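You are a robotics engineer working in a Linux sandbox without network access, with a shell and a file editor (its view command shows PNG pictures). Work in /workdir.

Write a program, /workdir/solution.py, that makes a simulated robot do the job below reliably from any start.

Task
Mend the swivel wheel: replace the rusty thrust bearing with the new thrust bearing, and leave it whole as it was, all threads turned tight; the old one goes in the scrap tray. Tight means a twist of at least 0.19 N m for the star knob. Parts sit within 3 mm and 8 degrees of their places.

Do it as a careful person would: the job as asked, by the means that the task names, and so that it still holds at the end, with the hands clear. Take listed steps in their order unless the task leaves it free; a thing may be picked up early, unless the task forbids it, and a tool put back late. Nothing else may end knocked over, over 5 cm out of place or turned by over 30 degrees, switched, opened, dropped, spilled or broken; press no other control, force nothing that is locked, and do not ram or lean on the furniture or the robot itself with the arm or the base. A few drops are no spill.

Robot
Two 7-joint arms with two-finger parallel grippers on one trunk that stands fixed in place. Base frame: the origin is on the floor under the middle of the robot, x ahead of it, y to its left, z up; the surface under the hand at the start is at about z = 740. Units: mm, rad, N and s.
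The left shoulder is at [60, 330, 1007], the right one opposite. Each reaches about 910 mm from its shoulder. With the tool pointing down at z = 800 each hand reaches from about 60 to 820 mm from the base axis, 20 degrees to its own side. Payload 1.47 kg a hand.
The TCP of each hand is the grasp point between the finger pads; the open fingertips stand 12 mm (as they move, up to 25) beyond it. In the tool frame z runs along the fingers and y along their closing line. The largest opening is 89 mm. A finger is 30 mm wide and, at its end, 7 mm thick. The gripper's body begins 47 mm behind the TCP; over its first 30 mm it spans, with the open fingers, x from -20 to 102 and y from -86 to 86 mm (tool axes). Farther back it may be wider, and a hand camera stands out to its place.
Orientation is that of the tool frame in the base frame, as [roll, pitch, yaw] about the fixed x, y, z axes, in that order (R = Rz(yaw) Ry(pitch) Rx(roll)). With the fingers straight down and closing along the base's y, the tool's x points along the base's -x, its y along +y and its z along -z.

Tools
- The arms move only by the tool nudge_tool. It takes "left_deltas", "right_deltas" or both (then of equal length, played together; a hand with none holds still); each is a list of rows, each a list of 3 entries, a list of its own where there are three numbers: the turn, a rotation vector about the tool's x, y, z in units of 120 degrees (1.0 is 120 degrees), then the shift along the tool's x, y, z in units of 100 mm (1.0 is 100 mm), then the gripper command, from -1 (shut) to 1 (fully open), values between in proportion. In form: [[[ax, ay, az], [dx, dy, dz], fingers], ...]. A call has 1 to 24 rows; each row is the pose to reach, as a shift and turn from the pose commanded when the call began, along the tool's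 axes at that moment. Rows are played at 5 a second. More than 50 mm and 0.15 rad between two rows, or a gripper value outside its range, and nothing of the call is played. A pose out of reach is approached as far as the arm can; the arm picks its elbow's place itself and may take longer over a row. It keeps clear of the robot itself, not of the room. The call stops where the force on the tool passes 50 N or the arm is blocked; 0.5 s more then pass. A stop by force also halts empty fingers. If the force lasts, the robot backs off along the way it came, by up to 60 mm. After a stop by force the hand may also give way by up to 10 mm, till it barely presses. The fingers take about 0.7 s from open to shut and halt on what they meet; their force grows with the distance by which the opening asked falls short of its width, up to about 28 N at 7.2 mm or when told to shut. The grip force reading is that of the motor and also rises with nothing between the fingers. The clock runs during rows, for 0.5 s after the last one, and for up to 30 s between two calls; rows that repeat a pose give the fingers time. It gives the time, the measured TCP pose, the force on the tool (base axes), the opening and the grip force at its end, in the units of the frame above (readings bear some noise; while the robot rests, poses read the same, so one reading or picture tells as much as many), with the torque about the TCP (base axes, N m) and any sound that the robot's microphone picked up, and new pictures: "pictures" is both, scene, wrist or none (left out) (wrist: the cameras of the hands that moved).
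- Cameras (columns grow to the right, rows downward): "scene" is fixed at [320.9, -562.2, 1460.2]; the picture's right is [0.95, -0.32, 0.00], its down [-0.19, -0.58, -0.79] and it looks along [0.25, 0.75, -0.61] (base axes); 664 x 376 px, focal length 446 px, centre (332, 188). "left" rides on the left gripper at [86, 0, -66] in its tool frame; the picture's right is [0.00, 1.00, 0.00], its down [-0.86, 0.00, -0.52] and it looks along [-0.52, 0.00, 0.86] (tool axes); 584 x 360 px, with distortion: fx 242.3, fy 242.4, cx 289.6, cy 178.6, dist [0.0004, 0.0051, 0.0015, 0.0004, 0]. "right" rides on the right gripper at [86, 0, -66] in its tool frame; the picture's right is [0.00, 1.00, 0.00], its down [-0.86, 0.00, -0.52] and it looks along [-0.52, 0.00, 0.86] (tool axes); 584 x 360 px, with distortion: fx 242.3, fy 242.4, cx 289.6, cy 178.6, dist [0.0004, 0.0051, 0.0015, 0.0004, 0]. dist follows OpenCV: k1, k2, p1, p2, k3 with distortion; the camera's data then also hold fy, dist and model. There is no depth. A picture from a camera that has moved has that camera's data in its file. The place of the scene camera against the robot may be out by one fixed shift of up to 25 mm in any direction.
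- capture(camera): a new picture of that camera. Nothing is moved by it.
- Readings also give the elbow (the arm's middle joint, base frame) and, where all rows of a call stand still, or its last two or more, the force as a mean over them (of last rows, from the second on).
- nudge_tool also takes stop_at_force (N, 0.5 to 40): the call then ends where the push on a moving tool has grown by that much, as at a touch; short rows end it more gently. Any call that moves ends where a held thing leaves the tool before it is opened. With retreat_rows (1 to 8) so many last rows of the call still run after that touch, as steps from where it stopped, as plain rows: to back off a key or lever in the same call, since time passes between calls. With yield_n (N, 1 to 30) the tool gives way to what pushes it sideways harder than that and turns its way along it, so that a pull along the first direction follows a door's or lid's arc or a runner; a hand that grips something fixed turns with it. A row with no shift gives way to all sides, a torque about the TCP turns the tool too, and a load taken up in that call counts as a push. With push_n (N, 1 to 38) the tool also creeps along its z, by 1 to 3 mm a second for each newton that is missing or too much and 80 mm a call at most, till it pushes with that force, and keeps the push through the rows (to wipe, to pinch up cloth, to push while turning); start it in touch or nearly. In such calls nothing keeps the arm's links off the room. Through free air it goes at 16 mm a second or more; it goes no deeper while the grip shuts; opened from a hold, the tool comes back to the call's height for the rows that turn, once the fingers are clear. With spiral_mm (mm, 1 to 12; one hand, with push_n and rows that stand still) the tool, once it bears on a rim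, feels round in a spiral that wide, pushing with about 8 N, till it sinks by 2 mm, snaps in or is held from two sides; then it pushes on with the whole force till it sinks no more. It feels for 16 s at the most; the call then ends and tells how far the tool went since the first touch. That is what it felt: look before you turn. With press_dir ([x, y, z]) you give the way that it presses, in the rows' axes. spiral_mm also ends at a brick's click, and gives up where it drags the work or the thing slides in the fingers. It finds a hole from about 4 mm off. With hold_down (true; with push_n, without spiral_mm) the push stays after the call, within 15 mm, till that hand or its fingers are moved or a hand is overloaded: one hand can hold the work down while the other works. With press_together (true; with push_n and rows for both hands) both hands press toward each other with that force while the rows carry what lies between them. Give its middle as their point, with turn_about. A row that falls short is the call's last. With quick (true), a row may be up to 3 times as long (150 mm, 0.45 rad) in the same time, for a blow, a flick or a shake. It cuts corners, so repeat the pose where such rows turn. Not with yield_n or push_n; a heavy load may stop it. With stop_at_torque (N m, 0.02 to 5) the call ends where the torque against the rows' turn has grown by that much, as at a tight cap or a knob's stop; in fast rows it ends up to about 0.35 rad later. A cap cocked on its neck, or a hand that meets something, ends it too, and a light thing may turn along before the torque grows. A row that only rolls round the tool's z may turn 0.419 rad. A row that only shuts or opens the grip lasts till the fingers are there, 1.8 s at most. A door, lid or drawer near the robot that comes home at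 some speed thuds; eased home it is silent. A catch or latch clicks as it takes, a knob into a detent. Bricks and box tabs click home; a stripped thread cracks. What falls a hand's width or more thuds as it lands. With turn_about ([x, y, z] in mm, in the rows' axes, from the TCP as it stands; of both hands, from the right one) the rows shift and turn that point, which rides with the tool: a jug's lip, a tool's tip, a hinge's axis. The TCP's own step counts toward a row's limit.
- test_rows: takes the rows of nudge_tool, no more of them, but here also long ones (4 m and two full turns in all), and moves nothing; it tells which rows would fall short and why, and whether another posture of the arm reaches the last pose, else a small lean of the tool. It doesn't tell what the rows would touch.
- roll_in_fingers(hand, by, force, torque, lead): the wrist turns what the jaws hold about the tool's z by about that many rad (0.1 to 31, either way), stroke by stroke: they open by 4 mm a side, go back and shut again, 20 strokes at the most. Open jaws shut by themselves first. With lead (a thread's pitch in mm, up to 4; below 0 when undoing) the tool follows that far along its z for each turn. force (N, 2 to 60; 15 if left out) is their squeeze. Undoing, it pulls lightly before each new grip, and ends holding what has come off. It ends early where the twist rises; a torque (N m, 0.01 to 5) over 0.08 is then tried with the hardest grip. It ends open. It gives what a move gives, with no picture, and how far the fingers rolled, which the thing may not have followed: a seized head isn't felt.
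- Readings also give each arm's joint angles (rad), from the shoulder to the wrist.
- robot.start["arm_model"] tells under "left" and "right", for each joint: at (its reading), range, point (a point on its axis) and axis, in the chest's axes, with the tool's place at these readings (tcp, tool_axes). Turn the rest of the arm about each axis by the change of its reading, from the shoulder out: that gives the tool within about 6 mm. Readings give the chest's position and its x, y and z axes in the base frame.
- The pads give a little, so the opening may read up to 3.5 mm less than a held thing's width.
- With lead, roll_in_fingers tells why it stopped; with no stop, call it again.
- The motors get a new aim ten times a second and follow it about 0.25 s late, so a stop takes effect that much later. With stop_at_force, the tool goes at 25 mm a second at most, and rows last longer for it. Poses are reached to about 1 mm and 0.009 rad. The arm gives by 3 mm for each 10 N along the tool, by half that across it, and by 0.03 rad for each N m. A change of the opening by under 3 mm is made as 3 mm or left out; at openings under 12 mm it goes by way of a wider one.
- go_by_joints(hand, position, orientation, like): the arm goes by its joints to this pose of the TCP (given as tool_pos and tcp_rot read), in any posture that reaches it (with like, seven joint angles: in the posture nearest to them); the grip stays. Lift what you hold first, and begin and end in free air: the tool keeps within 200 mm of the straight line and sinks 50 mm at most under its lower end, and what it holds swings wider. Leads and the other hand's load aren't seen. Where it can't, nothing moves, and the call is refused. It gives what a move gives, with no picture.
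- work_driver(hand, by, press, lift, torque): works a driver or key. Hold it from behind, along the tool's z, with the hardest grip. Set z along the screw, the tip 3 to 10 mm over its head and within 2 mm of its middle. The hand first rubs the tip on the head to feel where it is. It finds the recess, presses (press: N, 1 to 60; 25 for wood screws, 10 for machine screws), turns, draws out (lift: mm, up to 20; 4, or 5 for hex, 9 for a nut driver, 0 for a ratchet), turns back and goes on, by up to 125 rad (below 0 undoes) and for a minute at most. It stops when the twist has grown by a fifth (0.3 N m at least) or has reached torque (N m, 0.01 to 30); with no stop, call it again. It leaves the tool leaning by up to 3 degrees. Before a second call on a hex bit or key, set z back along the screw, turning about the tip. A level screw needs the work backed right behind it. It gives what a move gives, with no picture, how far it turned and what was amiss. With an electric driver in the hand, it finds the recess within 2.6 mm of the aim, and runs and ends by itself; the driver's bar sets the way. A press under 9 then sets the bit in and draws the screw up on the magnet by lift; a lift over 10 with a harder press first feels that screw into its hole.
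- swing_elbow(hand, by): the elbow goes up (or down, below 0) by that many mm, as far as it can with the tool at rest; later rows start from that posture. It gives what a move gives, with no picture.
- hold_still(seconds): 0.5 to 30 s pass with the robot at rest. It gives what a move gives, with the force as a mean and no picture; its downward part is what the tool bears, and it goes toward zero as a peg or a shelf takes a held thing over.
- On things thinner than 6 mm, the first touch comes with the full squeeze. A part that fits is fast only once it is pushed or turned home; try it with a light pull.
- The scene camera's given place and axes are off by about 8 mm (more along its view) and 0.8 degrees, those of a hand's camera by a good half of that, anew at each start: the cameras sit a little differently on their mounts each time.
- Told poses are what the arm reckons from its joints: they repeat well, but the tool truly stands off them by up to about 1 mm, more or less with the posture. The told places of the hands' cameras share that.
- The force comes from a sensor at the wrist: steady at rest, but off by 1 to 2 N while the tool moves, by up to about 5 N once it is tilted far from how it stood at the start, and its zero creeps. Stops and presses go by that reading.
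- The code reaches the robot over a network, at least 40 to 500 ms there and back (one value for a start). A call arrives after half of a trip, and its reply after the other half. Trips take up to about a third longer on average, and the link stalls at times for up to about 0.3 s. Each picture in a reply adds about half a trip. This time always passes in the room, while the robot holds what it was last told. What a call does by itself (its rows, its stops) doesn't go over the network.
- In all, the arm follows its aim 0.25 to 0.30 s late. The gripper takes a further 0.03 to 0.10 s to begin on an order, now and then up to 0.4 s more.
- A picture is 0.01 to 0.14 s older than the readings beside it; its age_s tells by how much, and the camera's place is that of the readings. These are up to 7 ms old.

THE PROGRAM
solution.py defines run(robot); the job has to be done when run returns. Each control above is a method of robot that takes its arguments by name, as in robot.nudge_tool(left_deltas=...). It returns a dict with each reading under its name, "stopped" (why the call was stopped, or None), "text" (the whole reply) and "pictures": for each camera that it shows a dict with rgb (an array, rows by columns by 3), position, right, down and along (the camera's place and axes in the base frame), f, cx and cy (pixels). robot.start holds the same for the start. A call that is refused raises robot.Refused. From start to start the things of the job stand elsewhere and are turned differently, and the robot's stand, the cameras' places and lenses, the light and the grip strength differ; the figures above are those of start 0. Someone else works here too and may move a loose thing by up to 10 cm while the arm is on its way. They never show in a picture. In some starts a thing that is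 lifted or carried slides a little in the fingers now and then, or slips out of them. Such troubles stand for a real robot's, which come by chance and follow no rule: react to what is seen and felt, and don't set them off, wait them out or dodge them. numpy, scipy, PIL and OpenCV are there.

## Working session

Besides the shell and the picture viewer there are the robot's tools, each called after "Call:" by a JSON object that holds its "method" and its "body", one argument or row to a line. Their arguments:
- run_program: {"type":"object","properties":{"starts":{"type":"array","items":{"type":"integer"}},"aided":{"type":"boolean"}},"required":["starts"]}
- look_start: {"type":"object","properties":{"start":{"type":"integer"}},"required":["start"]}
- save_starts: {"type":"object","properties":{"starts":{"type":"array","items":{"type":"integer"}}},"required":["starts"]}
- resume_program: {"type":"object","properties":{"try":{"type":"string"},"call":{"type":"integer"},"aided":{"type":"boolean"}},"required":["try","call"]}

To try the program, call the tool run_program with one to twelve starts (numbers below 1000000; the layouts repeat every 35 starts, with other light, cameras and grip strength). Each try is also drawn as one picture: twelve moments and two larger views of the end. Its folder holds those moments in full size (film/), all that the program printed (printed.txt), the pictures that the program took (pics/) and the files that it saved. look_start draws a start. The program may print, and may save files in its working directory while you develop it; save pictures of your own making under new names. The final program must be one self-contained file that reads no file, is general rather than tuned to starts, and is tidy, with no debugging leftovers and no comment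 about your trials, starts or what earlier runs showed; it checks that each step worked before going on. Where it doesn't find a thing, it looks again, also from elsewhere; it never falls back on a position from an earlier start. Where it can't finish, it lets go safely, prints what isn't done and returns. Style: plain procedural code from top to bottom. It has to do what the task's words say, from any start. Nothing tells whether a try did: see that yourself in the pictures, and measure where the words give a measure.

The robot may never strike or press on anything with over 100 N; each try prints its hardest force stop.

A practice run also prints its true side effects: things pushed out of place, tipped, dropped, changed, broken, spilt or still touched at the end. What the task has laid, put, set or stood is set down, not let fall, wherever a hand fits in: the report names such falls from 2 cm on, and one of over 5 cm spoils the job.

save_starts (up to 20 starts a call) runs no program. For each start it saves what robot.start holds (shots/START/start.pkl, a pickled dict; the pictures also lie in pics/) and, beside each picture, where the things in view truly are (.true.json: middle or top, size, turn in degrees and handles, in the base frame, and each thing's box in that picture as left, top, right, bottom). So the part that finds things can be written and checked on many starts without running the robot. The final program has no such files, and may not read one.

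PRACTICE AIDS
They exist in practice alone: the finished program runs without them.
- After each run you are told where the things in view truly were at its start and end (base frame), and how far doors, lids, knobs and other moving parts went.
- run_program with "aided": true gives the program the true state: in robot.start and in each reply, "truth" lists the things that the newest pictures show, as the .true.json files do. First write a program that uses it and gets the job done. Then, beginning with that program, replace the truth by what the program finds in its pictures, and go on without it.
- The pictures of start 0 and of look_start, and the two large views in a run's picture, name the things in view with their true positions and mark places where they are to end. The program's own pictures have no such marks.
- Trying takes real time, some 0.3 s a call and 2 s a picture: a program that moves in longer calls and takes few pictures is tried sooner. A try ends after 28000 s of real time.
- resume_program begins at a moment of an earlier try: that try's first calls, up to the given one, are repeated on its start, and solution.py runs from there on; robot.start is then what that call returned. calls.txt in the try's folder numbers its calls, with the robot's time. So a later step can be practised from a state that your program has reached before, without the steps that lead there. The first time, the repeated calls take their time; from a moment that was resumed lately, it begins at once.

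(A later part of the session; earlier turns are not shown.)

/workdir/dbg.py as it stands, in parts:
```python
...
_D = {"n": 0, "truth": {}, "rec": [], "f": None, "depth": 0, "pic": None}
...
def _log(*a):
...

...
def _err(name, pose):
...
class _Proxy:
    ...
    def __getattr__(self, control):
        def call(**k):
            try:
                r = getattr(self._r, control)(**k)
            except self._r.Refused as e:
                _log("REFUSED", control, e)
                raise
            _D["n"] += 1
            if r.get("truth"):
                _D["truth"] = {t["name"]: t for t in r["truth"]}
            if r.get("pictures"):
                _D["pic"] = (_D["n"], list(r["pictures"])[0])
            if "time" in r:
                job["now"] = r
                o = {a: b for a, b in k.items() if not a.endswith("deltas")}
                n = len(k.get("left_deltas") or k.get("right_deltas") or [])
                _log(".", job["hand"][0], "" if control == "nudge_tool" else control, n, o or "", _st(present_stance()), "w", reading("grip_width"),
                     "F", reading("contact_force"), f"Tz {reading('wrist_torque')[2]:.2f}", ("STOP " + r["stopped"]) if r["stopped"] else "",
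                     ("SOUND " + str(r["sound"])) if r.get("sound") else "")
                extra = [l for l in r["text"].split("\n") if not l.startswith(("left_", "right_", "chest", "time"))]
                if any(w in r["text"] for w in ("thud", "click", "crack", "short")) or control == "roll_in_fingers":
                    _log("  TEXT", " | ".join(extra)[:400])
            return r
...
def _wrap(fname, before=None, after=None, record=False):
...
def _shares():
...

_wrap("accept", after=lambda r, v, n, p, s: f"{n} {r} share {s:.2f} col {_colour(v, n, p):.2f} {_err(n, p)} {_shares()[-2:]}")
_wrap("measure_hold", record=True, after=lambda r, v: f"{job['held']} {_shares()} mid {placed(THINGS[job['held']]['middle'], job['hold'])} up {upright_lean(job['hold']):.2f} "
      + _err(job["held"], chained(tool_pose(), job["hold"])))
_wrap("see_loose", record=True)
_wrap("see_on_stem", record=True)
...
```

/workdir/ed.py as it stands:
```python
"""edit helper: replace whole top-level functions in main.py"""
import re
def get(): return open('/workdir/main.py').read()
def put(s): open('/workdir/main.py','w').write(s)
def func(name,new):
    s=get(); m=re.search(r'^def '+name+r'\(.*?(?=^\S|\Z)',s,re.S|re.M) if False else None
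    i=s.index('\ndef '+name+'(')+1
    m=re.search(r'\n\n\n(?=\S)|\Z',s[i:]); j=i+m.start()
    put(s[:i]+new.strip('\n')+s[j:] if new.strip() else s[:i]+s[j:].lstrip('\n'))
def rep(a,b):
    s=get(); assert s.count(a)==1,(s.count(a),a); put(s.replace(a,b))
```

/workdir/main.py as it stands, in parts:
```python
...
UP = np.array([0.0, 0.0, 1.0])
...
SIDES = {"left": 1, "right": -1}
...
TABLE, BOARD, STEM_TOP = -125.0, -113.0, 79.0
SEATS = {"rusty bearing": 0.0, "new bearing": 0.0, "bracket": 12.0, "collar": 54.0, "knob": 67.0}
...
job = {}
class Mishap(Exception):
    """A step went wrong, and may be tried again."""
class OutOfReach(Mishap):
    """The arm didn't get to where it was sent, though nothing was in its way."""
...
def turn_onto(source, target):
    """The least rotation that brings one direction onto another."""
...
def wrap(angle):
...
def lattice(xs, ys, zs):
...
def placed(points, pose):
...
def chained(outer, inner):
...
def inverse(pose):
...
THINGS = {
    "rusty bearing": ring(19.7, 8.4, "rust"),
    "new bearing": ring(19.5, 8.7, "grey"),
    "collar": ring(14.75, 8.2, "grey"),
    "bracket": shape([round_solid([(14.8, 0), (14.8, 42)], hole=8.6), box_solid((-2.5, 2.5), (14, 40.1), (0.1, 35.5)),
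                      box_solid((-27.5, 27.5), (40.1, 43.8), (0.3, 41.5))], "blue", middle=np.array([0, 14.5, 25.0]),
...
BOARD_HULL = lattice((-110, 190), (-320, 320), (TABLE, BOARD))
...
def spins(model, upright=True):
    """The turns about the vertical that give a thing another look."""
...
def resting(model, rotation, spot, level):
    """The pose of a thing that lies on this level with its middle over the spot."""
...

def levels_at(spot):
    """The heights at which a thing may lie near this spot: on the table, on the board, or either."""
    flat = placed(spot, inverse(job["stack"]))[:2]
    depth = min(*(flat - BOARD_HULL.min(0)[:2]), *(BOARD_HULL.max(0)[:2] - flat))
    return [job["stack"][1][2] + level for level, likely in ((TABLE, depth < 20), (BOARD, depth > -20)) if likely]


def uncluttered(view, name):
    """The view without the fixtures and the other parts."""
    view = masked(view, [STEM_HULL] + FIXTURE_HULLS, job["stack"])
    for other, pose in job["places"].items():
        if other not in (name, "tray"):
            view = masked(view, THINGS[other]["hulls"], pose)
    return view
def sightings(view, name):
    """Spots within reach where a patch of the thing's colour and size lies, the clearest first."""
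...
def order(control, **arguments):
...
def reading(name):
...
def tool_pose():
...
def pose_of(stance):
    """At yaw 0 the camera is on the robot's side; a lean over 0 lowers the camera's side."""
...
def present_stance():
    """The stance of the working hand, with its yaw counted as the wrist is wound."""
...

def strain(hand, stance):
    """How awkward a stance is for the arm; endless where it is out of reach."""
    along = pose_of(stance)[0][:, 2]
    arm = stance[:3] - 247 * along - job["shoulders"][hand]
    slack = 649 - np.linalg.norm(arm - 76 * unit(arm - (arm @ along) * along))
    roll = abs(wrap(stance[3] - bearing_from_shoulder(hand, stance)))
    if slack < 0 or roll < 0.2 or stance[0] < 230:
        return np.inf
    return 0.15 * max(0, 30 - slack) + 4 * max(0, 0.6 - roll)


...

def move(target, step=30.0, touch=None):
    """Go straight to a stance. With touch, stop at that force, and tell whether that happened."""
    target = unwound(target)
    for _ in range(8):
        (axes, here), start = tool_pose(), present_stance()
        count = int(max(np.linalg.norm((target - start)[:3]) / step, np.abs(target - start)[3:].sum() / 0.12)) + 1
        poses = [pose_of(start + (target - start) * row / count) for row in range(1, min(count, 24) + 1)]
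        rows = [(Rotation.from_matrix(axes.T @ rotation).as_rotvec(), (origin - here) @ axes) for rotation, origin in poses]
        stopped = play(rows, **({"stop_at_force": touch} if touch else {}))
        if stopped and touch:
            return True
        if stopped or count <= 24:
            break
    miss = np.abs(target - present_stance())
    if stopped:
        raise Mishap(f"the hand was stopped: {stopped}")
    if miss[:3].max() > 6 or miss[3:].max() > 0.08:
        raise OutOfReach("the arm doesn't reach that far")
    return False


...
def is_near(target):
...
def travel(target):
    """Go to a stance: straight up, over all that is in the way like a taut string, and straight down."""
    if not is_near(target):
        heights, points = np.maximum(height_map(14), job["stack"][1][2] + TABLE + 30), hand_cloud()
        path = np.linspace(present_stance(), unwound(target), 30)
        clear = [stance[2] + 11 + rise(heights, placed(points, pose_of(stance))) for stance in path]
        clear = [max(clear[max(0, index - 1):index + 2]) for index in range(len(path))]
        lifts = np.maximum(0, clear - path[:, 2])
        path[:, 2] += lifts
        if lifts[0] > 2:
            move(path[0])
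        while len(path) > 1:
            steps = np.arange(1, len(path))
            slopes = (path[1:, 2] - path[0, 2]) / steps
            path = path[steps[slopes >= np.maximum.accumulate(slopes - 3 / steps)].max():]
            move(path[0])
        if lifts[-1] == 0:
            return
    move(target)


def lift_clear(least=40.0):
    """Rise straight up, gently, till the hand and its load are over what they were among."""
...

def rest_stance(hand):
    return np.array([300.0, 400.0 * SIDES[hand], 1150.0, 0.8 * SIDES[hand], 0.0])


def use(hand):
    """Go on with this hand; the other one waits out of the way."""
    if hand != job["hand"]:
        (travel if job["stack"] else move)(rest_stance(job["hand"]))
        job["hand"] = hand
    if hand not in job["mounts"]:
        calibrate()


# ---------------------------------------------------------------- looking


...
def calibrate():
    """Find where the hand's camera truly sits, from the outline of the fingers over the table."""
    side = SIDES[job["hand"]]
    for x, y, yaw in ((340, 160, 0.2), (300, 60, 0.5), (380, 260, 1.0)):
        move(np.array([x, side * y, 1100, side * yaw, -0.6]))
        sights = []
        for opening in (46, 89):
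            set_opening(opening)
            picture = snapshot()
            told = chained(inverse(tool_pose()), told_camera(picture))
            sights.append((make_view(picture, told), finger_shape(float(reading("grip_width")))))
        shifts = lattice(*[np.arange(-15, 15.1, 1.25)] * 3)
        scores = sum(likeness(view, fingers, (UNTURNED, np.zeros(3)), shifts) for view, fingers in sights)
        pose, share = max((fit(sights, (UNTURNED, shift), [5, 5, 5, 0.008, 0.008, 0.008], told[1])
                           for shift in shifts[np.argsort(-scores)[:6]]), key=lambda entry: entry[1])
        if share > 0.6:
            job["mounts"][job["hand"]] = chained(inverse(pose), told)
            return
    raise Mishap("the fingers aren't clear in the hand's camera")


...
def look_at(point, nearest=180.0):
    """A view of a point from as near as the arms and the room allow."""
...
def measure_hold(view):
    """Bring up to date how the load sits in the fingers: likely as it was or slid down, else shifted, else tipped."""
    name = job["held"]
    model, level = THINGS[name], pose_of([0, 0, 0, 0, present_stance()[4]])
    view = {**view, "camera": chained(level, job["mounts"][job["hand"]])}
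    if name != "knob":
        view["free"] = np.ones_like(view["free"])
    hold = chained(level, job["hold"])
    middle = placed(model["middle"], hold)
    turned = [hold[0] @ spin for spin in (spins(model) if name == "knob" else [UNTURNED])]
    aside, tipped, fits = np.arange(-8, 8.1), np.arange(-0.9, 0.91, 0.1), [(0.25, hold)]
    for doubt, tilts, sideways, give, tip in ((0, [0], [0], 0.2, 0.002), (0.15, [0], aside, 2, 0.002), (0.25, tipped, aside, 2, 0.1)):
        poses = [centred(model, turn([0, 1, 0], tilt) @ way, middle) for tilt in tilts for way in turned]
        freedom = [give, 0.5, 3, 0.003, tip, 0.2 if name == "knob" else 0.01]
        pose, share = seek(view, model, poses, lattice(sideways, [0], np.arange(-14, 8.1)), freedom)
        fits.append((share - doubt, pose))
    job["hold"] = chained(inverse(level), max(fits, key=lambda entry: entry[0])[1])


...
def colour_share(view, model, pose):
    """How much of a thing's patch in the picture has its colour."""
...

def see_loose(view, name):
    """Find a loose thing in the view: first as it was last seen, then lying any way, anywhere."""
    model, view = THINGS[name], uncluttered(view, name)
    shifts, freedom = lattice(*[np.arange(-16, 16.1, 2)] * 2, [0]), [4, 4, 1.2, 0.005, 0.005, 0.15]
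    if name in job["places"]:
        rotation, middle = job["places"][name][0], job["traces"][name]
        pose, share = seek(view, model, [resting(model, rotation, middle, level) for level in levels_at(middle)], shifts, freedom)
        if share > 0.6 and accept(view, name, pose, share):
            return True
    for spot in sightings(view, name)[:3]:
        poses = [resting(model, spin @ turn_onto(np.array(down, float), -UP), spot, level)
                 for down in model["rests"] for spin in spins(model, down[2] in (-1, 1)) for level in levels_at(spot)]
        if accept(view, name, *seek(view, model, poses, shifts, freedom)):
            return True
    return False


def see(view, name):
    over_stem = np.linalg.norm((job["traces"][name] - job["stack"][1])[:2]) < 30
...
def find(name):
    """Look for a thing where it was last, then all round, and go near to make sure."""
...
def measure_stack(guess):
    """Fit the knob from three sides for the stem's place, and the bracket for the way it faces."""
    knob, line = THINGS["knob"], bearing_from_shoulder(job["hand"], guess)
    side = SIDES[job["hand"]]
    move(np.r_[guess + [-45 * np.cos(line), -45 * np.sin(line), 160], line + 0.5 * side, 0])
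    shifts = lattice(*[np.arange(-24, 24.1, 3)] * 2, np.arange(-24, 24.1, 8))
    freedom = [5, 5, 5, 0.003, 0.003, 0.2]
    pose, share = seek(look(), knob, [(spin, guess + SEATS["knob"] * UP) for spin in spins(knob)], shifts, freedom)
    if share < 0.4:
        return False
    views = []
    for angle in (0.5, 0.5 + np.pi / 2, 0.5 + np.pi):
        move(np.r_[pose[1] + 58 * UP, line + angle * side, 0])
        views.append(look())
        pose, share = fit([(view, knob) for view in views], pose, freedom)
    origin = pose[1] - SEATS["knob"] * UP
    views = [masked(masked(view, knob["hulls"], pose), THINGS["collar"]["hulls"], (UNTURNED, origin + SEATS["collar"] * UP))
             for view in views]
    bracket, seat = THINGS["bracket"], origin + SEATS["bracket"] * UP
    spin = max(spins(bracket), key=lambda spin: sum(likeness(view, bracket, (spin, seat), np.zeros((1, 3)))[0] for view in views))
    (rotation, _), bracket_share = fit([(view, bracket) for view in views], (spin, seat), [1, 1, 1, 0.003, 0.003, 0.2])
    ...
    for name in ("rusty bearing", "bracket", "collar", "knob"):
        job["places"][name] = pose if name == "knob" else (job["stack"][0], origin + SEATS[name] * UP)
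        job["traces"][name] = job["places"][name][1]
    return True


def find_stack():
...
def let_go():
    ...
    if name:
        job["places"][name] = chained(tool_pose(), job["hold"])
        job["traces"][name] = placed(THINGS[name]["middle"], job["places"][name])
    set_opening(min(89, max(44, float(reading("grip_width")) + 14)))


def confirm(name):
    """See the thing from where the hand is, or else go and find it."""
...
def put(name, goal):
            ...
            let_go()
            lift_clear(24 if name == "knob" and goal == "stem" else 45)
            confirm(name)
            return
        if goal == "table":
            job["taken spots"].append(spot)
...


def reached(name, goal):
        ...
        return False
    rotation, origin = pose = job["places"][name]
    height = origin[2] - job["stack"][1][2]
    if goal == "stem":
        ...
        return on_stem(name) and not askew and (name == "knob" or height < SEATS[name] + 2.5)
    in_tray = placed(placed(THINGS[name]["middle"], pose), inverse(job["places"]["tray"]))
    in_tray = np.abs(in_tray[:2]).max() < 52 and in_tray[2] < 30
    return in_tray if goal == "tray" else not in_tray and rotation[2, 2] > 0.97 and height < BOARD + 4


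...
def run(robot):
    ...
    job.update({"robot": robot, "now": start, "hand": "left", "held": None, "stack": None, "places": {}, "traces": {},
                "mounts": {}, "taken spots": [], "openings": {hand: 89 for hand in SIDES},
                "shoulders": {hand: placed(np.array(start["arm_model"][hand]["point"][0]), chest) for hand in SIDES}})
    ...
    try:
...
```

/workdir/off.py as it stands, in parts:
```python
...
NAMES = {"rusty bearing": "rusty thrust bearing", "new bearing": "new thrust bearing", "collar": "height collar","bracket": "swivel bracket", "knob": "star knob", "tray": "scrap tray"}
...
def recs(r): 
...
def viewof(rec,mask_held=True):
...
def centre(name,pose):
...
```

```bash
cd /workdir && python3 - <<'EOF'
from ed import *
rep("(0.15, [0], aside, 2, 0.002), (0.25, tipped","(0.2, [0], aside, 2, 0.002), (0.28, tipped")
rep('''    if slack < 0 or roll < 0.2 or stance[0] < 230:
        return np.inf
''','''    missed = any(arm_of == hand and is_alike(stance, other, 50, 0.3) for arm_of, other in job["missed stances"])
    if slack < 0 or roll < 0.2 or stance[0] < 230 or missed:
        return np.inf
''')
rep('''def strain(hand, stance):''','''def is_alike(stance, other, shift, angle):
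    return np.abs(stance - other)[:3].max() < shift and np.abs(wrap((stance - other)[3:])).max() < angle


def strain(hand, stance):''')
rep('''    miss = np.abs(target - present_stance())
    if stopped:
        raise Mishap(f"the hand was stopped: {stopped}")
    if miss[:3].max() > 6 or miss[3:].max() > 0.08:
        raise OutOfReach("the arm doesn't reach that far")
''','''    if stopped:
        raise Mishap(f"the hand was stopped: {stopped}")
    if not is_alike(target, present_stance(), 6, 0.08):
        job["missed stances"].append((job["hand"], target if aim is None else aim))
        raise OutOfReach("the arm doesn't reach that far")
''')
rep('''def move(target, step=30.0, touch=None):
    """Go straight to a stance. With touch, stop at that force, and tell whether that happened."""''',
'''def move(target, step=30.0, touch=None, aim=None):
    """Go straight to a stance, maybe on the way to an aim. With touch, stop at that force, and tell whether it came."""''')
rep('''        if lifts[0] > 2:
            move(path[0])''','''        if lifts[0] > 2:
            move(path[0], aim=target)''')
rep('''            move(path[0])
        if lifts[-1]''','''            move(path[0], aim=target)
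        if lifts[-1]''')
rep('"mounts": {}, "taken spots": [],','"mounts": {}, "taken spots": [], "missed stances": [],')
rep('''def rest_stance(hand):''','''def raise_elbow(stance):
    """Go to a stance in free air by the joints, so that the elbow is up and the shoulder far from its ends."""
    rotation, origin = pose_of(stance)
    try:
        order("go_by_joints", hand=job["hand"], position=origin.tolist(), orientation=Rotation.from_matrix(rotation).as_euler("xyz").tolist(),
              like=[0.5, -0.6, 0.0, 1.9, 0.0, 1.3, float(reading("joint angles")[6])])
    except Mishap as mishap:
        print(f"The elbow stays as it is: {mishap}.")
    move(stance)


def rest_stance(hand):''')
rep("        move(np.array([x, side * y, 1100, side * yaw, -0.6]))","        raise_elbow(np.array([x, side * y, 1100, side * yaw, -0.6]))")
EOF
cat > x2.py <<'EOF'


def _run(robot):
    start = robot.start
    chest = np.array(start["chest axes"]).T, np.array(start["chest position"])
    job.clear()
    job.update({"robot": robot, "now": start, "hand": "left", "held": None, "stack": None, "places": {}, "traces": {},
                "mounts": {}, "taken spots": [], "missed stances": [], "openings": {hand: 89 for hand in SIDES},
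                "shoulders": {hand: placed(np.array(start["arm_model"][hand]["point"][0]), chest) for hand in SIDES}})
    find_stack()
    find("tray")
    find("new bearing")
    use("left" if job["hand"] == "right" else "right")
    look_at(np.array([600., 0, 750]))
    use("left" if job["hand"] == "right" else "right")
    look_at(np.array([600., 0, 750]))
EOF
sed -i 's|"F", reading("contact_force"), f"Tz|"F", reading("contact_force"), "q", reading("joint angles")[:3], f"Tz|' dbg.py
cat main.py dbg.py x2.py > solution.py
```

```text
(no output)
```

Call:
{"method": "run_program", "body": {
  "starts": [21,12],
  "aided": true
}}

```text
start 21: the program ran to its end; ended at 91 s after 36 calls; force stops 0; side effects: none; picture: runs/015_start21/film.png
truly, at the start (base frame, mm): new thrust bearing middle [441.0, 275.0, 746.0], turned -31.0 degrees; swivel bracket middle [625.0, 165.0, 898.0], turned -90.0 degrees; height collar middle [625.0, 150.0, 925.0], turned -90.0 degrees; star knob middle [625.0, 150.0, 945.0], turned -90.0 degrees; rusty thrust bearing middle [625.0, 150.0, 871.0], turned -90.0 degrees; scrap top [625.0, -75.0, 756.0], turned -90.0 degrees; scrap tray middle [625.0, -75.0, 766.0], turned -90.0 degrees; swivel wheel fork middle [625.0, 118.0, 848.0], turned -90.0 degrees
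truly, at the end (base frame, mm): new thrust bearing middle [441.0, 275.0, 746.0], turned -31.0 degrees; swivel bracket middle [625.0, 165.0, 898.0], turned -90.0 degrees; star knob middle [625.0, 150.0, 945.0], turned -90.0 degrees; scrap top [625.0, -75.0, 756.0], turned -90.0 degrees; scrap tray middle [625.0, -75.0, 766.0], turned -90.0 degrees; swivel wheel fork middle [625.0, 118.0, 848.0], turned -90.0 degrees; swivel wheel kit board middle [665.0, 150.0, 800.0], turned -90.0 degrees; swivel wheel leaflet middle [968.0, 64.0, 873.0], turned -87.0 degrees

start 12: the program ran to its end; ended at 80 s after 36 calls; force stops 0; side effects: none; picture: runs/015_start12/film.png
truly, at the start (base frame, mm): new thrust bearing middle [553.0, 285.0, 758.0], turned -109.0 degrees; swivel bracket middle [625.0, 165.0, 898.0], turned -90.0 degrees; height collar middle [625.0, 150.0, 925.0], turned -90.0 degrees; star knob middle [625.0, 150.0, 945.0], turned -90.0 degrees; rusty thrust bearing middle [625.0, 150.0, 871.0], turned -90.0 degrees; scrap top [625.0, -75.0, 756.0], turned -90.0 degrees; swivel wheel fork middle [625.0, 118.0, 848.0], turned -90.0 degrees
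truly, at the end (base frame, mm): swivel bracket middle [625.0, 165.0, 898.0], turned -90.0 degrees; height collar middle [625.0, 150.0, 925.0], turned -90.0 degrees; star knob middle [625.0, 150.0, 945.0], turned -90.0 degrees; scrap top [625.0, -75.0, 756.0], turned -90.0 degrees; scrap tray middle [625.0, -75.0, 766.0], turned -90.0 degrees; swivel wheel fork middle [625.0, 118.0, 848.0], turned -90.0 degrees; swivel wheel kit board middle [665.0, 150.0, 800.0], turned -90.0 degrees; swivel wheel leaflet middle [956.0, 112.0, 873.0], turned -93.0 degrees
```

```bash
cd /workdir && grep -v "1 {'pictures" runs/015_start21/log.txt | sed -E 's/ +/ /g; s/F \[[^]]*\]//' | cut -c1-210; grep "go_by\|TEXT\|accept" runs/015_start12/log.txt | sed -E 's/ +/ /g; s/F \[[^]]*\]//; s/\{.*\}//' | cut -c1-200
```

```text
 1 3.8 . r 13 [299.5 -400.5 1150.0 y314 l-0.00] w 88.8  q [-0.2 -0.7 -0.1] Tz 0.01 
 1 3.8 calibrate left
 2 5.9 . l go_by_joints 0 {'hand': 'left', 'position': [340.0, 160.0, 1100.0], 'orientation': [-3.141592653589793, -0.5999999999999999, -2.941592653589793], 'like': [0.5, -0.6, 0.0, 1.9, 0.0, 1.3, -2.356]} [340
 3 7.3 . l 1 [340.1 159.8 1100.9 y11 l-0.60] w 88.8  q [ 1. -0.1 -0.6] Tz 0.02 
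 4 9.0 . l 1 [339.9 159.8 1100.8 y12 l-0.61] w 45.6  q [ 1. -0.1 -0.6] Tz 0.02 
 6 12.2 . l 1 [339.9 159.8 1100.8 y12 l-0.61] w 88.8  q [ 1. -0.1 -0.6] Tz 0.01 
 7 13.5 = calibrate [ 84. 1.2 -64.8] (0.6s)
 7 13.5 measure_stack [620. 145. 865.]
 8 17.1 . l 9 [577.5 160.1 1024.9 y10 l0.00] w 88.8  q [ 0.9 0.3 -0.6] Tz 0.00 
 10 20.6 . l 3 [628.7 150.4 987.4 y11 l-0.01] w 88.8  q [ 0.8 0.5 -0.6] Tz 0.01 
 12 26.2 . l 14 [626.9 150.8 989.3 y100 l-0.00] w 88.8  q [ 1. 0.6 -0.9] Tz 0.01 
 14 31.8 . l 14 [625.6 149.9 991.7 y190 l-0.00] w 88.8  q [ 1.1 0.7 -1.2] Tz 0.01 
 15 33.0 = measure_stack (True, [0.83], (array([625. , 149.9, 866.2]), np.float64(-0.3), 'at [623.5 149.8 946.1] tilt 0 ERR [-1.5 -0.2 1.1] ttilt 0')) (0.8s)
 15 33.0 find ('tray',)
 16 36.2 . l 6 [625.2 73.3 981.3 y226 l-0.01] w 88.8  q [ 1.1 0.8 -1.2] Tz -0.01 
 17 38.6 . l 7 [625.6 -21.4 936.8 y270 l0.00] w 88.8  q [ 1.1 1. -1.2] Tz 0.00 
 18 40.0 = accept tray True share 0.66 col 0.39 at [626.3 -77.7 763.9] tilt 0 ERR [ 1.3 -2.7 -2.1] ttilt 0 [0.66] (0.0s)
 18 40.0 find ('new bearing',)
 19 43.0 . l 6 [547.5 105.5 981.5 y270 l0.01] w 88.8  q [ 1.5 0.8 -1.5] Tz 0.00 
 20 44.4 . l 2 [529.5 137.5 982.7 y270 l0.00] w 88.8  q [ 1.6 0.7 -1.6] Tz 0.00 
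 21 47.1 . l 8 [438.3 285.7 842.9 y270 l-0.01] w 88.8  q [ 1.8 0.7 -1.7] Tz 0.00 
 22 48.4 = accept new bearing True share 0.76 col 0.80 at [441.3 273.8 747.1] tilt 0 ERR [ 0.3 -1.2 1.1] ttilt 0 [0.76] (0.0s)
 23 54.8 . l 24 [337.4 369.5 1066.8 y107 l-0.01] w 88.8  q [ 2.4 0.8 -2.7] Tz 0.00 
 24 57.7 . l 9 [300.2 399.7 1150.4 y46 l0.00] w 88.8  q [ 2.5 0.7 -3. ] Tz -0.01 
 24 57.7 calibrate right
 25 60.3 . r go_by_joints 0 {'hand': 'right', 'position': [340.0, -160.0, 1100.0], 'orientation': [3.141592653589793, -0.5999999999999999, 2.941592653589793], 'like': [0.5, -0.6, 0.0, 1.9, 0.0, 1.3, -2.569]} [3
 26 61.6 . r 1 [340.5 -160.3 1100.1 y348 l-0.60] w 88.8  q [ 1. -0.1 -0.6] Tz 0.02 
 27 63.3 . r 1 [340.4 -160.2 1100.0 y348 l-0.60] w 45.9  q [ 1. -0.1 -0.6] Tz 0.02 
 29 66.6 . r 1 [340.4 -160.2 1100.0 y348 l-0.60] w 88.8  q [ 1. -0.1 -0.6] Tz 0.01 
 30 67.9 = calibrate [ 88.3 2.3 -76.8] (0.5s)
 31 73.6 . r 14 [607.9 -17.2 826.7 y300 l-0.30] w 88.8  q [ 0.8 0.8 -0.6] Tz 0.05 
 33 81.0 . r 20 [300.6 -399.7 1150.2 y314 l0.01] w 88.8  q [ 0.8 -0.9 -0.5] Tz -0.01 
 34 87.3 . l 24 [537.9 60.2 897.8 y194 l-0.24] w 88.8  q [ 1.8 1.1 -1.6] Tz 0.02 
 35 89.5 . l 5 [587.2 -12.3 838.4 y225 l-0.30] w 88.8  q [ 1.5 1.3 -1.4] Tz 0.01 
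 2 5.1 . l go_by_joints 0  [340.5 159.9 1100.2 y12 l-0.60] w 88.8  q [ 1. -0.1 -0.6] Tz 0.06 
 18 34.6 = accept tray True share 0.65 col 0.56 at [625.4 -76. 766.1] tilt 0 ERR [ 0.4 -1. 0.1] ttilt 0 [0.65] (0.0s)
 22 41.9 = accept new bearing True share 0.83 col 0.67 at [554.4 285.7 760.4] tilt 0 ERR [1.4 0.7 2.4] ttilt 0 [0.83] (0.0s)
 25 53.1 . r go_by_joints 0  [339.8 -159.6 1100.2 y349 l-0.60] w 88.8  q [ 1. -0.1 -0.6] Tz 0.06 
```

```bash
cd /workdir && python3 - <<'EOF'
from ed import *
rep('''    if not is_near(target):
        heights, points = np.maximum''','''    if not is_near(target):
        _, shoulder_tilt, swivel, elbow, *_ = reading("joint angles")
        if abs(swivel) > 1 and shoulder_tilt > 0 and elbow < 1.9:
            order("swing_elbow", hand=job["hand"], by=200)
        heights, points = np.maximum''')
func('use','''
def use(hand):
    """Go on with this hand; the other one waits out of the way."""
    if hand != job["hand"]:
        (travel if job["stack"] else move)(rest_stance(job["hand"]))
        job["hand"] = hand
        if hand in job["mounts"]:
            raise_elbow(rest_stance(hand))
    if hand not in job["mounts"]:
        calibrate()
''')
func('levels_at','''
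def levels_at(spot):
    """The heights at which a thing may lie near this spot: in the tray, on the table or on the board."""
    if "tray" in job["places"] and in_tray(spot):
        return [job["places"]["tray"][1][2] + 4]
    flat = placed(spot, inverse(job["stack"]))[:2]
    depth = min(*(flat - BOARD_HULL.min(0)[:2]), *(BOARD_HULL.max(0)[:2] - flat))
    return [job["stack"][1][2] + level for level, likely in ((TABLE, depth < 20), (BOARD, depth > -20)) if likely]


def in_tray(spot):
    return np.abs(placed(spot, inverse(job["places"]["tray"]))[:2]).max() < 56
''')
EOF
grep -n "def levels_at" -B3 -A12 main.py | head -5
```

```text
383-    return rotation, origin
384-
385-
386:def levels_at(spot):
387-    """The heights at which a thing may lie near this spot: in the tray, on the table or on the board."""
```

```bash
cd /workdir && python3 - <<'EOF'
from ed import *
rep('''def levels_at(spot):
    """The heights at which a thing may lie near this spot: in the tray, on the table or on the board."""
    if "tray" in job["places"] and in_tray(spot):''','''def levels_at(name, spot):
    """The heights at which a thing may lie near this spot: in the tray, on the table or on the board."""
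    if name != "tray" and in_tray(spot):''')
rep('''    return np.abs(placed(spot, inverse(job["places"]["tray"]))[:2]).max() < 56''','''    return "tray" in job["places"] and np.abs(placed(spot, inverse(job["places"]["tray"]))[:2]).max() < 54''')
func('accept','''
def note(name, pose):
    job["places"][name] = pose
    job["traces"][name] = placed(THINGS[name]["middle"], pose)


def accept(view, name, pose, share):
    """Note a thing's pose if both its outline and its colour are there."""
    colour = colour_share(view, THINGS[name], pose)
    if share < 0.35 or colour < 0.22 or share + colour < 0.92:
        return False
    note(name, pose)
    return True
''')
func('see_loose','''
def see_loose(view, name):
    """Find a loose thing in the view: by its outline where it was last seen, else lying any way, anywhere."""
    model, view, fits = THINGS[name], uncluttered(view, name), []
    shifts, freedom = lattice(*[np.arange(-16, 16.1, 2)] * 2, [0]), [4, 4, 1.2, 0.005, 0.005, 0.15]
    if name in job["places"]:
        rotation, middle = job["places"][name][0], job["traces"][name]
        pose, share = seek(view, model, [resting(model, rotation, middle, level) for level in levels_at(name, middle)], shifts, freedom)
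        if share > 0.55 and np.linalg.norm(placed(model["middle"], pose) - middle) < 8:
            note(name, pose)
            return True
        fits.append((pose, share))
    for spot in sightings(view, name)[:3]:
        poses = [resting(model, spin @ turn_onto(np.array(down, float), -UP), spot, level)
                 for down in model["rests"] for spin in spins(model, down[2] in (-1, 1)) for level in levels_at(name, spot)]
        fits.append(seek(view, model, poses, shifts, freedom))
    return any(accept(view, name, *entry) for entry in sorted(fits, key=lambda entry: -entry[1]))
''')
rep('''        job["places"][name] = chained(tool_pose(), job["hold"])
        job["traces"][name] = placed(THINGS[name]["middle"], job["places"][name])
''','''        note(name, chained(tool_pose(), job["hold"]))
''')
rep('''        job["places"][name] = pose if name == "knob" else (job["stack"][0], origin + SEATS[name] * UP)
        job["traces"][name] = job["places"][name][1]
''','''        note(name, pose if name == "knob" else (job["stack"][0], origin + SEATS[name] * UP))
''')
rep('''    in_tray = placed(placed(THINGS[name]["middle"], pose), inverse(job["places"]["tray"]))
    in_tray = np.abs(in_tray[:2]).max() < 52 and in_tray[2] < 30
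    return in_tray if goal == "tray" else not in_tray and rotation[2, 2] > 0.97 and height < BOARD + 4
''','''    if in_tray(job["traces"][name]):
        return goal == "tray"
    return goal == "table" and rotation[2, 2] > 0.97 and height < BOARD + 4
''')
rep("    rotation, origin = pose = job[\"places\"][name]\n","    rotation, origin = job[\"places\"][name]\n")
rep('''            lift_clear(24 if name == "knob" and goal == "stem" else 45)
''','''            lift_clear(24 if name == "knob" and goal == "stem" else 45)
            if goal == "tray":
                confirm("tray")
''')
s=open('dbg.py').read()
s=s.replace('''_wrap("measure_hold"''','''_wrap("note", after=lambda r, n, p: f"{n} {_err(n, p)} {_shares()[-4:]}")
_wrap("measure_hold"''').replace('''{_err(n, p)} {_shares()[-2:]}")''','''{"" if r else _err(n, p)}")''').replace('''{"" if r else _err(n, p)}")''',"""{'' if r else _err(n, p)}")""")
open('dbg.py','w').write(s)
EOF
cat > t16.py <<'EOF'
"""replay see_* records"""
from off import *
import sys
sk=M.seek; S=[]
def seek(*a): r=sk(*a); S.append(round(r[1],2)); return r
M.seek=seek
for d in sorted(glob.glob(f'runs/{sys.argv[1]}*')):
  seen=set()
  for cur in recs(d[5:]):
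    if cur['f']=='measure_hold': continue
    v=viewof(cur); S.clear(); n=cur['args'][0]; r=getattr(M,cur['f'])(v,n)
    t=cur['truth'].get(NAMES[n]); p=M.job['places'].get(n)
    e=centre(n,p)-t['centre'] if t and r else None
    flag='' if (e is not None and np.abs(e).max()<4) else ' <<<<'
    if flag or len(sys.argv)>2 and sys.argv[2] in n+'all': print(d[5:],cur['pic'][0],cur['f'][4:],n,r,S,f"col {M.colour_share(v,M.THINGS[n],p):.2f}" if r else '',e,flag)
EOF
time python3 t16.py 014; python3 t16.py 013; python3 t16.py 015
```

```text
014_start23 228 loose new bearing False [0.12]  None  <<<<
014_start23 232 loose new bearing False []  None  <<<<
014_start9 81 loose bracket True [0.85] col 0.44 [9.1 2.4 0.7]  <<<<
014_start9 94 loose tray True [0.47, 0.22] col 0.80 [11.   3.1  2.3]  <<<<
014_start9 226 loose bracket True [0.79] col 0.43 [7.  2.9 0.8]  <<<<
real	1m16.406s
user	1m2.402s
sys	0m1.962s
```

```bash
cd /workdir && cat > inj.py <<'EOF'


# ======== drop injection (practice only)
import random as _rnd
_P = 0.07
_getattr = _Proxy.__getattr__


def _inject(self, control):
    inner = _getattr(self, control)

    def call(**k):
        key = job["hand"] + "_deltas"
        rows = k.get(key)
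        if control == "nudge_tool" and job["held"] and "push_n" not in k and np.abs(rows[-1][1]).max() > 0.15 and _D["drops"] < 3 and _D["rng"].random() < _P:
            _D["drops"] += 1
            cut = _D["rng"].randrange(len(rows))
            wide = float(np.clip((reading("grip_width") + 7) / 44.5 - 1, -1, 1))
            rows = rows[:cut] + [[r[0], r[1], wide] for r in (rows[cut:] + [rows[-1]] * 3)[:3]]
            _log("INJECTED DROP", job["held"], cut)
            inner(**{key: rows[:24]})
            r = dict(inner(**{key: [[[0, 0, 0], [0, 0, 0], -1]]}))
            r["stopped"] = "the held thing left"
            return r
        return inner(**k)
    return call


_Proxy.__getattr__ = _inject
_run0 = run


def run(robot):
    _D.update(drops=0, rng=_rnd.Random(int(robot.start["pictures"]["scene"]["rgb"].sum())))
    _run0(robot)
EOF
cat main.py dbg.py inj.py > solution.py
```

```text
(no output)
```

Call:
{"method": "run_program", "body": {
  "starts": [21,23,43,45,47,57],
  "aided": true
}}

```text
start 21: the program ran to its end; ended at 833 s after 225 calls; force stops 0; side effects: none; picture: runs/016_start21/film.png
truly, at the start (base frame, mm): new thrust bearing middle [441.0, 275.0, 746.0], turned -31.0 degrees; swivel bracket middle [625.0, 165.0, 898.0], turned -90.0 degrees; height collar middle [625.0, 150.0, 925.0], turned -90.0 degrees; star knob middle [625.0, 150.0, 945.0], turned -90.0 degrees; rusty thrust bearing middle [625.0, 150.0, 871.0], turned -90.0 degrees; scrap top [625.0, -75.0, 756.0], turned -90.0 degrees; scrap tray middle [625.0, -75.0, 766.0], turned -90.0 degrees; swivel wheel fork middle [625.0, 118.0, 848.0], turned -90.0 degrees
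truly, at the end (base frame, mm): new thrust bearing middle [625.0, 150.0, 871.0], turned -28.0 degrees; swivel bracket middle [624.0, 164.0, 898.0], turned -88.0 degrees; height collar middle [625.0, 150.0, 925.0], turned -110.0 degrees; star knob middle [625.0, 150.0, 945.0], turned -26.0 degrees; rusty thrust bearing middle [613.0, -71.0, 762.0], turned -44.0 degrees; scrap top [625.0, -75.0, 756.0], turned -90.0 degrees
Trying again: the rusty bearing slipped out of the fingers.
The new bearing is in, the knob is tight, and the rusty bearing is in the tray.

start 23: the program ran to its end; ended at 647 s after 273 calls; force stops 0; side effects: none; picture: runs/016_start23/film.png
truly, at the start (base frame, mm): new thrust bearing middle [497.0, -70.0, 758.0], turned -39.0 degrees; swivel bracket middle [575.0, -35.0, 898.0], turned -90.0 degrees; height collar middle [575.0, -50.0, 925.0], turned -90.0 degrees; star knob middle [575.0, -50.0, 945.0], turned -90.0 degrees; rusty thrust bearing middle [575.0, -50.0, 871.0], turned -90.0 degrees; scrap top [575.0, -275.0, 756.0], turned -90.0 degrees; swivel wheel fork middle [575.0, -82.0, 848.0], turned -90.0 degrees
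truly, at the end (base frame, mm): new thrust bearing middle [309.0, -100.0, 746.0], turned -74.0 degrees; swivel bracket middle [392.0, 60.0, 761.0], turned -90.0 degrees; height collar middle [392.0, -140.0, 746.0], turned -91.0 degrees; star knob middle [384.0, -36.0, 762.0], turned 0.0 degrees; rusty thrust bearing middle [571.0, -276.0, 762.0], turned -39.0 degrees; scrap top [575.0, -275.0, 756.0], turned -90.0 degrees
Trying again: the knob slipped out of the fingers.
Trying again: the arm doesn't reach that far.
the arm doesn't reach that far
Trying again: the rusty bearing slipped out of the fingers.
Trying again: the new bearing slipped out of the fingers.
Trying again: the arm doesn't reach that far.
the arm doesn't reach that far
Trying again: the arm doesn't reach that far.
the arm doesn't reach that far
Trying again: the arm doesn't reach that far.
the arm doesn't reach that far
Trying again: the arm doesn't reach that far.
the arm doesn't reach that far
Trying again: the arm doesn't reach that far.
the arm doesn't reach that far
Trying again: the arm doesn't reach that far.
the arm doesn't reach that far
Trying again: the arm doesn't reach that far.
the arm doesn't reach that far
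Stopped: the new bearing couldn't be brought to the stem. Not done: new bearing to the stem, bracket to the stem, collar to the stem, knob to the stem, tightening the knob.

start 43: the program ran to its end; ended at 883 s after 296 calls; force stops 0; side effects: none; picture: runs/016_start43/film.png
truly, at the start (base frame, mm): new thrust bearing middle [604.0, 54.0, 758.0], turned 40.0 degrees; swivel bracket middle [675.0, 65.0, 898.0], turned -90.0 degrees; height collar middle [675.0, 50.0, 925.0], turned -90.0 degrees; star knob middle [675.0, 50.0, 945.0], turned -90.0 degrees; rusty thrust bearing middle [675.0, 50.0, 871.0], turned -90.0 degrees; scrap top [675.0, -175.0, 756.0], turned -90.0 degrees
truly, at the end (base frame, mm): new thrust bearing middle [675.0, 50.0, 871.0], turned 44.0 degrees; swivel bracket middle [675.0, 65.0, 898.0], turned -90.0 degrees; height collar middle [675.0, 50.0, 925.0], turned -124.0 degrees; star knob middle [675.0, 50.0, 945.0], turned -70.0 degrees; rusty thrust bearing middle [673.0, -172.0, 762.0], turned -119.0 degrees; scrap top [675.0, -175.0, 756.0], turned -90.0 degrees
Trying again: the new bearing slipped out of the fingers.
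Trying again: the collar slipped out of the fingers.
The new bearing is in, the knob is tight, and the rusty bearing is in the tray.

start 45: the program ran to its end; ended at 742 s after 384 calls; force stops 0; side effects: none; picture: runs/016_start45/film.png
truly, at the start (base frame, mm): new thrust bearing middle [571.0, 19.0, 758.0], turned 95.0 degrees; swivel bracket middle [575.0, -35.0, 898.0], turned -90.0 degrees; height collar middle [575.0, -50.0, 925.0], turned -90.0 degrees; star knob middle [575.0, -50.0, 945.0], turned -90.0 degrees; rusty thrust bearing middle [575.0, -50.0, 871.0], turned -90.0 degrees; scrap top [575.0, -275.0, 756.0], turned -90.0 degrees; swivel wheel fork middle [575.0, -82.0, 848.0], turned -90.0 degrees; scrap tray middle [575.0, -275.0, 766.0], turned -90.0 degrees
truly, at the end (base frame, mm): new thrust bearing middle [571.0, 19.0, 758.0], turned 95.0 degrees; swivel bracket middle [416.0, 129.0, 761.0], turned 7.0 degrees; height collar middle [391.0, -140.0, 746.0], turned -89.0 degrees; star knob middle [390.0, -40.0, 753.0], turned -117.0 degrees; rusty thrust bearing middle [574.0, -277.0, 762.0], turned -45.0 degrees; scrap top [575.0, -275.0, 756.0], turned -90.0 degrees
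Trying again: the bracket slipped out of the fingers.
Trying again: the arm doesn't reach that far.
Trying again: the arm doesn't reach that far.
Trying again: the bracket slipped out of the fingers.
Trying again: the bracket isn't to be seen.
the arm doesn't reach that far
Trying again: the bracket isn't to be seen.
the arm doesn't reach that far
Trying again: the bracket isn't to be seen.
the arm doesn't reach that far
Trying again: the arm doesn't reach that far.
Trying again: the new bearing isn't to be seen.
Trying again: the new bearing isn't to be seen.
Trying again: the new bearing isn't to be seen.
Trying again: the new bearing isn't to be seen.
Trying again: the new bearing isn't to be seen.
Trying again: the new bearing isn't to be seen.
Trying again: the new bearing isn't to be seen.
the arm doesn't reach that far
Stopped: the new bearing couldn't be brought to the stem. Not done: new bearing to the stem, bracket to the stem, collar to the stem, knob to the stem, tightening the knob.

start 47: the program ran to its end; ended at 784 s after 290 calls; force stops 0; side effects: none; picture: runs/016_start47/film.png
truly, at the start (base frame, mm): new thrust bearing middle [553.0, 285.0, 758.0], turned -109.0 degrees; swivel bracket middle [625.0, 165.0, 898.0], turned -90.0 degrees; height collar middle [625.0, 150.0, 925.0], turned -90.0 degrees; star knob middle [625.0, 150.0, 945.0], turned -90.0 degrees; rusty thrust bearing middle [625.0, 150.0, 871.0], turned -90.0 degrees; scrap top [625.0, -75.0, 756.0], turned -90.0 degrees
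truly, at the end (base frame, mm): new thrust bearing middle [553.0, 285.0, 758.0], turned -109.0 degrees; swivel bracket middle [624.0, 165.0, 898.0], turned -89.0 degrees; height collar middle [625.0, 150.0, 925.0], turned -99.0 degrees; star knob middle [440.0, 140.0, 753.0], turned 48.0 degrees; rusty thrust bearing middle [625.0, 150.0, 871.0], turned -89.0 degrees; scrap top [625.0, -75.0, 756.0], turned -90.0 degrees
Trying again: the collar slipped out of the fingers.
Trying again: the arm doesn't reach that far.
Trying again: the arm doesn't reach that far.
Trying again: the arm doesn't reach that far.
Trying again: the arm doesn't reach that far.
Trying again: the arm doesn't reach that far.
the arm doesn't reach that far
Trying again: the collar isn't to be seen.
the arm doesn't reach that far
Trying again: the arm doesn't reach that far.
Stopped: the collar couldn't be brought to the table. Not done: collar to the table, bracket to the table, rusty bearing to the tray, new bearing to the stem, bracket to the stem, collar to the stem, knob to the stem, tightening the knob.

start 57: the program ran to its end; ended at 734 s after 219 calls; force stops 0; side effects: none; picture: runs/016_start57/film.png
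truly, at the start (base frame, mm): new thrust bearing middle [583.0, 113.0, 758.0], turned 152.0 degrees; swivel bracket middle [675.0, 165.0, 898.0], turned -90.0 degrees; height collar middle [675.0, 150.0, 925.0], turned -90.0 degrees; star knob middle [675.0, 150.0, 945.0], turned -90.0 degrees; rusty thrust bearing middle [675.0, 150.0, 871.0], turned -90.0 degrees; scrap top [675.0, -75.0, 756.0], turned -90.0 degrees
truly, at the end (base frame, mm): new thrust bearing middle [675.0, 150.0, 871.0], turned 165.0 degrees; swivel bracket middle [676.0, 164.0, 898.0], turned -91.0 degrees; height collar middle [675.0, 150.0, 925.0], turned -106.0 degrees; star knob middle [675.0, 150.0, 945.0], turned 156.0 degrees; rusty thrust bearing middle [673.0, -74.0, 762.0], turned -90.0 degrees; scrap top [675.0, -75.0, 756.0], turned -90.0 degrees
Trying again: the collar slipped out of the fingers.
The new bearing is in, the knob is tight, and the rusty bearing is in the tray.
```

```bash
cd /workdir; for s in 23 45 47; do echo == $s; grep -n "out of reach\|INJECT\|swing\|go_by" runs/016_start$s/log.txt | sed -E 's/ +/ /g; s/hand out of reach, approached as far as the arm can//; s/\| (left|right) joints allow.*//; s/F \[[^]]*\]//; s/\{.*\}//' | cut -c1-170 | head -16; done
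```

```text
== 23
3: 2 4.6 . r go_by_joints 0  [340.8 -160.5 1099.6 y348 l-0.60] w 88.9  q [ 1. -0.1 -0.6] Tz 0.09 
25: 16 28.2 . r swing_elbow 0  [574.1 -49.8 988.9 y180 l-0.00] w 88.9  q [ 0.9 0.4 -0.5] Tz 0.01 
55: 33 230.2 INJECTED DROP knob 0
74: 42 248.3 TEXT right : row 5 (row 5: the arm is stretched; short by 5.0 mm and 0.035 rad) 
76: 43 249.2 TEXT right : row 1 (row 1: the arm is stretched; short by 10.0 mm and 0.017 rad) 
82: 45 251.7 TEXT right : row 3 (row 3: the arm is stretched; short by 5.0 mm and 0.0 rad) 
214:124 399.8 . r swing_elbow 0  [573.2 -50.2 986.1 y90 l0.00] w 30.0  q [ 0.9 0.4 -0.5] Tz 0.00 
281:164 473.5 INJECTED DROP rusty bearing 0
311:180 502.3 INJECTED DROP new bearing 0
352:207 545.6 . r swing_elbow 0  [574.0 -49.9 984.1 y345 l0.30] w 39.1  q [ 0.8 1.1 -1.1] Tz -0.02 
377:228 588.4 . r swing_elbow 0  [573.3 -51.6 974.3 y345 l0.31] w 38.8  q [ 0.9 1. -1.1] Tz -0.01 
384:233 594.1 TEXT right : row 1 (row 1: the arm is stretched; short by 6.0 mm and 0.0 rad) 
388:234 595.8 TEXT right : row 4 (row 4: joint 6 at its end (1 is at the shoulder); short by 5.0 mm and 0.017 rad) 
390:235 596.9 . r swing_elbow 0  [572.2 -49.2 994.5 y345 l0.31] w 38.8  q [ 0.8 1.2 -1.5] Tz 0.01 
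392:236 597.8 TEXT right : row 1 (row 1: joint 6 at its end (1 is at the shoulder); short by 2.0 mm and 0.087 rad) 
396:237 599.0 TEXT right : row 2 (row 2: joint 6 at its end (1 is at the shoulder); short by 3.0 mm and 0.017 rad) 
== 45
3: 2 4.6 . r go_by_joints 0  [340.0 -159.7 1100.4 y349 l-0.60] w 88.8  q [ 1. -0.1 -0.6] Tz -0.04 
25: 16 25.9 . r swing_elbow 0  [575.3 -50.5 991.3 y180 l-0.00] w 88.8  q [ 0.9 0.4 -0.5] Tz 0.01 
120: 74 287.2 INJECTED DROP bracket 0
152: 92 317.4 TEXT right : row 5 (row 5: joint 6, 7 at its end (1 is at the shoulder); short by 4.0 mm and 0.087 rad) 
157: 94 320.4 . r swing_elbow 0  [386.7 91.1 846.1 y249 l0.14] w 62.4  q [0.7 1.3 1.1] Tz -0.01 
159: 95 321.2 TEXT right : row 1 (row 1: joint 6, 7 at its end (1 is at the shoulder); short by 3.0 mm and 0.087 rad) 
163: 96 322.9 TEXT right : row 5 (row 5: joint 6, 7 at its end (1 is at the shoulder); short by 5.0 mm and 0.0 rad) 
165: 97 324.1 . r swing_elbow 0  [385.7 89.5 861.4 y249 l0.14] w 62.4  q [0.7 1.3 1.1] Tz -0.01 
166: 97 324.1 INJECTED DROP bracket 11
168: 98 325.1 TEXT right : row 1 (row 1: joint 6, 7 at its end (1 is at the shoulder); short by 2.0 mm and 0.07 rad) 
176:101 328.4 TEXT right : row 5 (row 5: joint 6, 7 at its end (1 is at the shoulder); short by 5.0 mm and 0.0 rad) 
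178:102 329.7 . r swing_elbow 0  [383.3 87.0 875.8 y250 l0.14] w 76.0  q [0.7 1.2 1.1] Tz -0.01 
180:103 330.7 TEXT right : row 2 (row 2: joint 6, 7 at its end (1 is at the shoulder); short by 24.0 mm and 0.087 rad) 
181:104 331.8 . r swing_elbow 0  [386.2 104.0 883.2 y252 l0.06] w 76.0  q [0.6 1.2 1.3] Tz 0.00 
183:105 332.8 TEXT right : row 2 (row 2: joint 6, 7 at its end (1 is at the shoulder); short by 10.0 mm and 0.0 rad) 
184:106 333.8 . r swing_elbow 0  [406.2 75.6 915.4 y253 l0.03] w 76.0  q [0.5 1.2 1.3] Tz 0.00 
== 47
3: 2 5.1 . l go_by_joints 0  [340.3 160.2 1100.0 y11 l-0.60] w 88.8  q [ 1. -0.1 -0.6] Tz 0.04 
25: 16 29.9 . l swing_elbow 0  [625.2 149.9 991.1 y191 l-0.00] w 88.4  q [ 0.7 0.5 -0.5] Tz 0.01 
86: 52 280.4 INJECTED DROP collar 0
162:109 397.6 TEXT left : row 21 (row 21: the arm would meet the robot's body; short by 3.0 mm and 0.087 rad) 
177:115 413.8 TEXT left : row 16 (row 16: joint 2, 4 at its end (1 is at the shoulder); short by 4.0 mm and 0.14 rad) 
202:125 439.0 TEXT left : row 6 (row 6: joint 1 at its end (1 is at the shoulder); short by 8.0 mm and 0.105 rad) 
210:128 443.4 TEXT left : row 2 (row 2: joint 1 at its end (1 is at the shoulder); short by 5.0 mm and 0.07 rad) 
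256:154 502.1 TEXT left : row 9 (row 9: joint 2, 4 at its end (1 is at the shoulder); short by 4.0 mm and 0.122 rad) 
269:162 516.8 TEXT left : row 2 (row 2: joint 1 at its end (1 is at the shoulder); short by 11.0 mm and 0.035 rad) 
271:163 517.9 TEXT left : row 1 (row 1: joint 1 at its end (1 is at the shoulder); short by 16.0 mm and 0.07 rad) 
289:176 545.6 TEXT left : row 12 (row 12: joint 1 at its end (1 is at the shoulder); short by 16.0 mm and 0.035 rad) 
295:178 548.4 TEXT left : row 4 (row 4: joint 1 at its end (1 is at the shoulder); short by 4.0 mm and 0.0 rad) 
298:179 549.5 TEXT left : row 1 (row 1: joint 1 at its end (1 is at the shoulder); short by 27.0 mm and 0.017 rad) 
302:182 557.2 TEXT left : row 12 (row 12: joint 1 at its end (1 is at the shoulder); short by 10.0 mm and 0.0 rad) 
310:189 571.8 TEXT left : row 13 (row 13: joint 1 at its end (1 is at the shoulder); short by 12.0 mm and 0.0 rad) 
322:200 589.2 TEXT left : row 4 (row 4: joint 1 at its end (1 is at the shoulder); short by 6.0 mm and 0.017 rad) 
```

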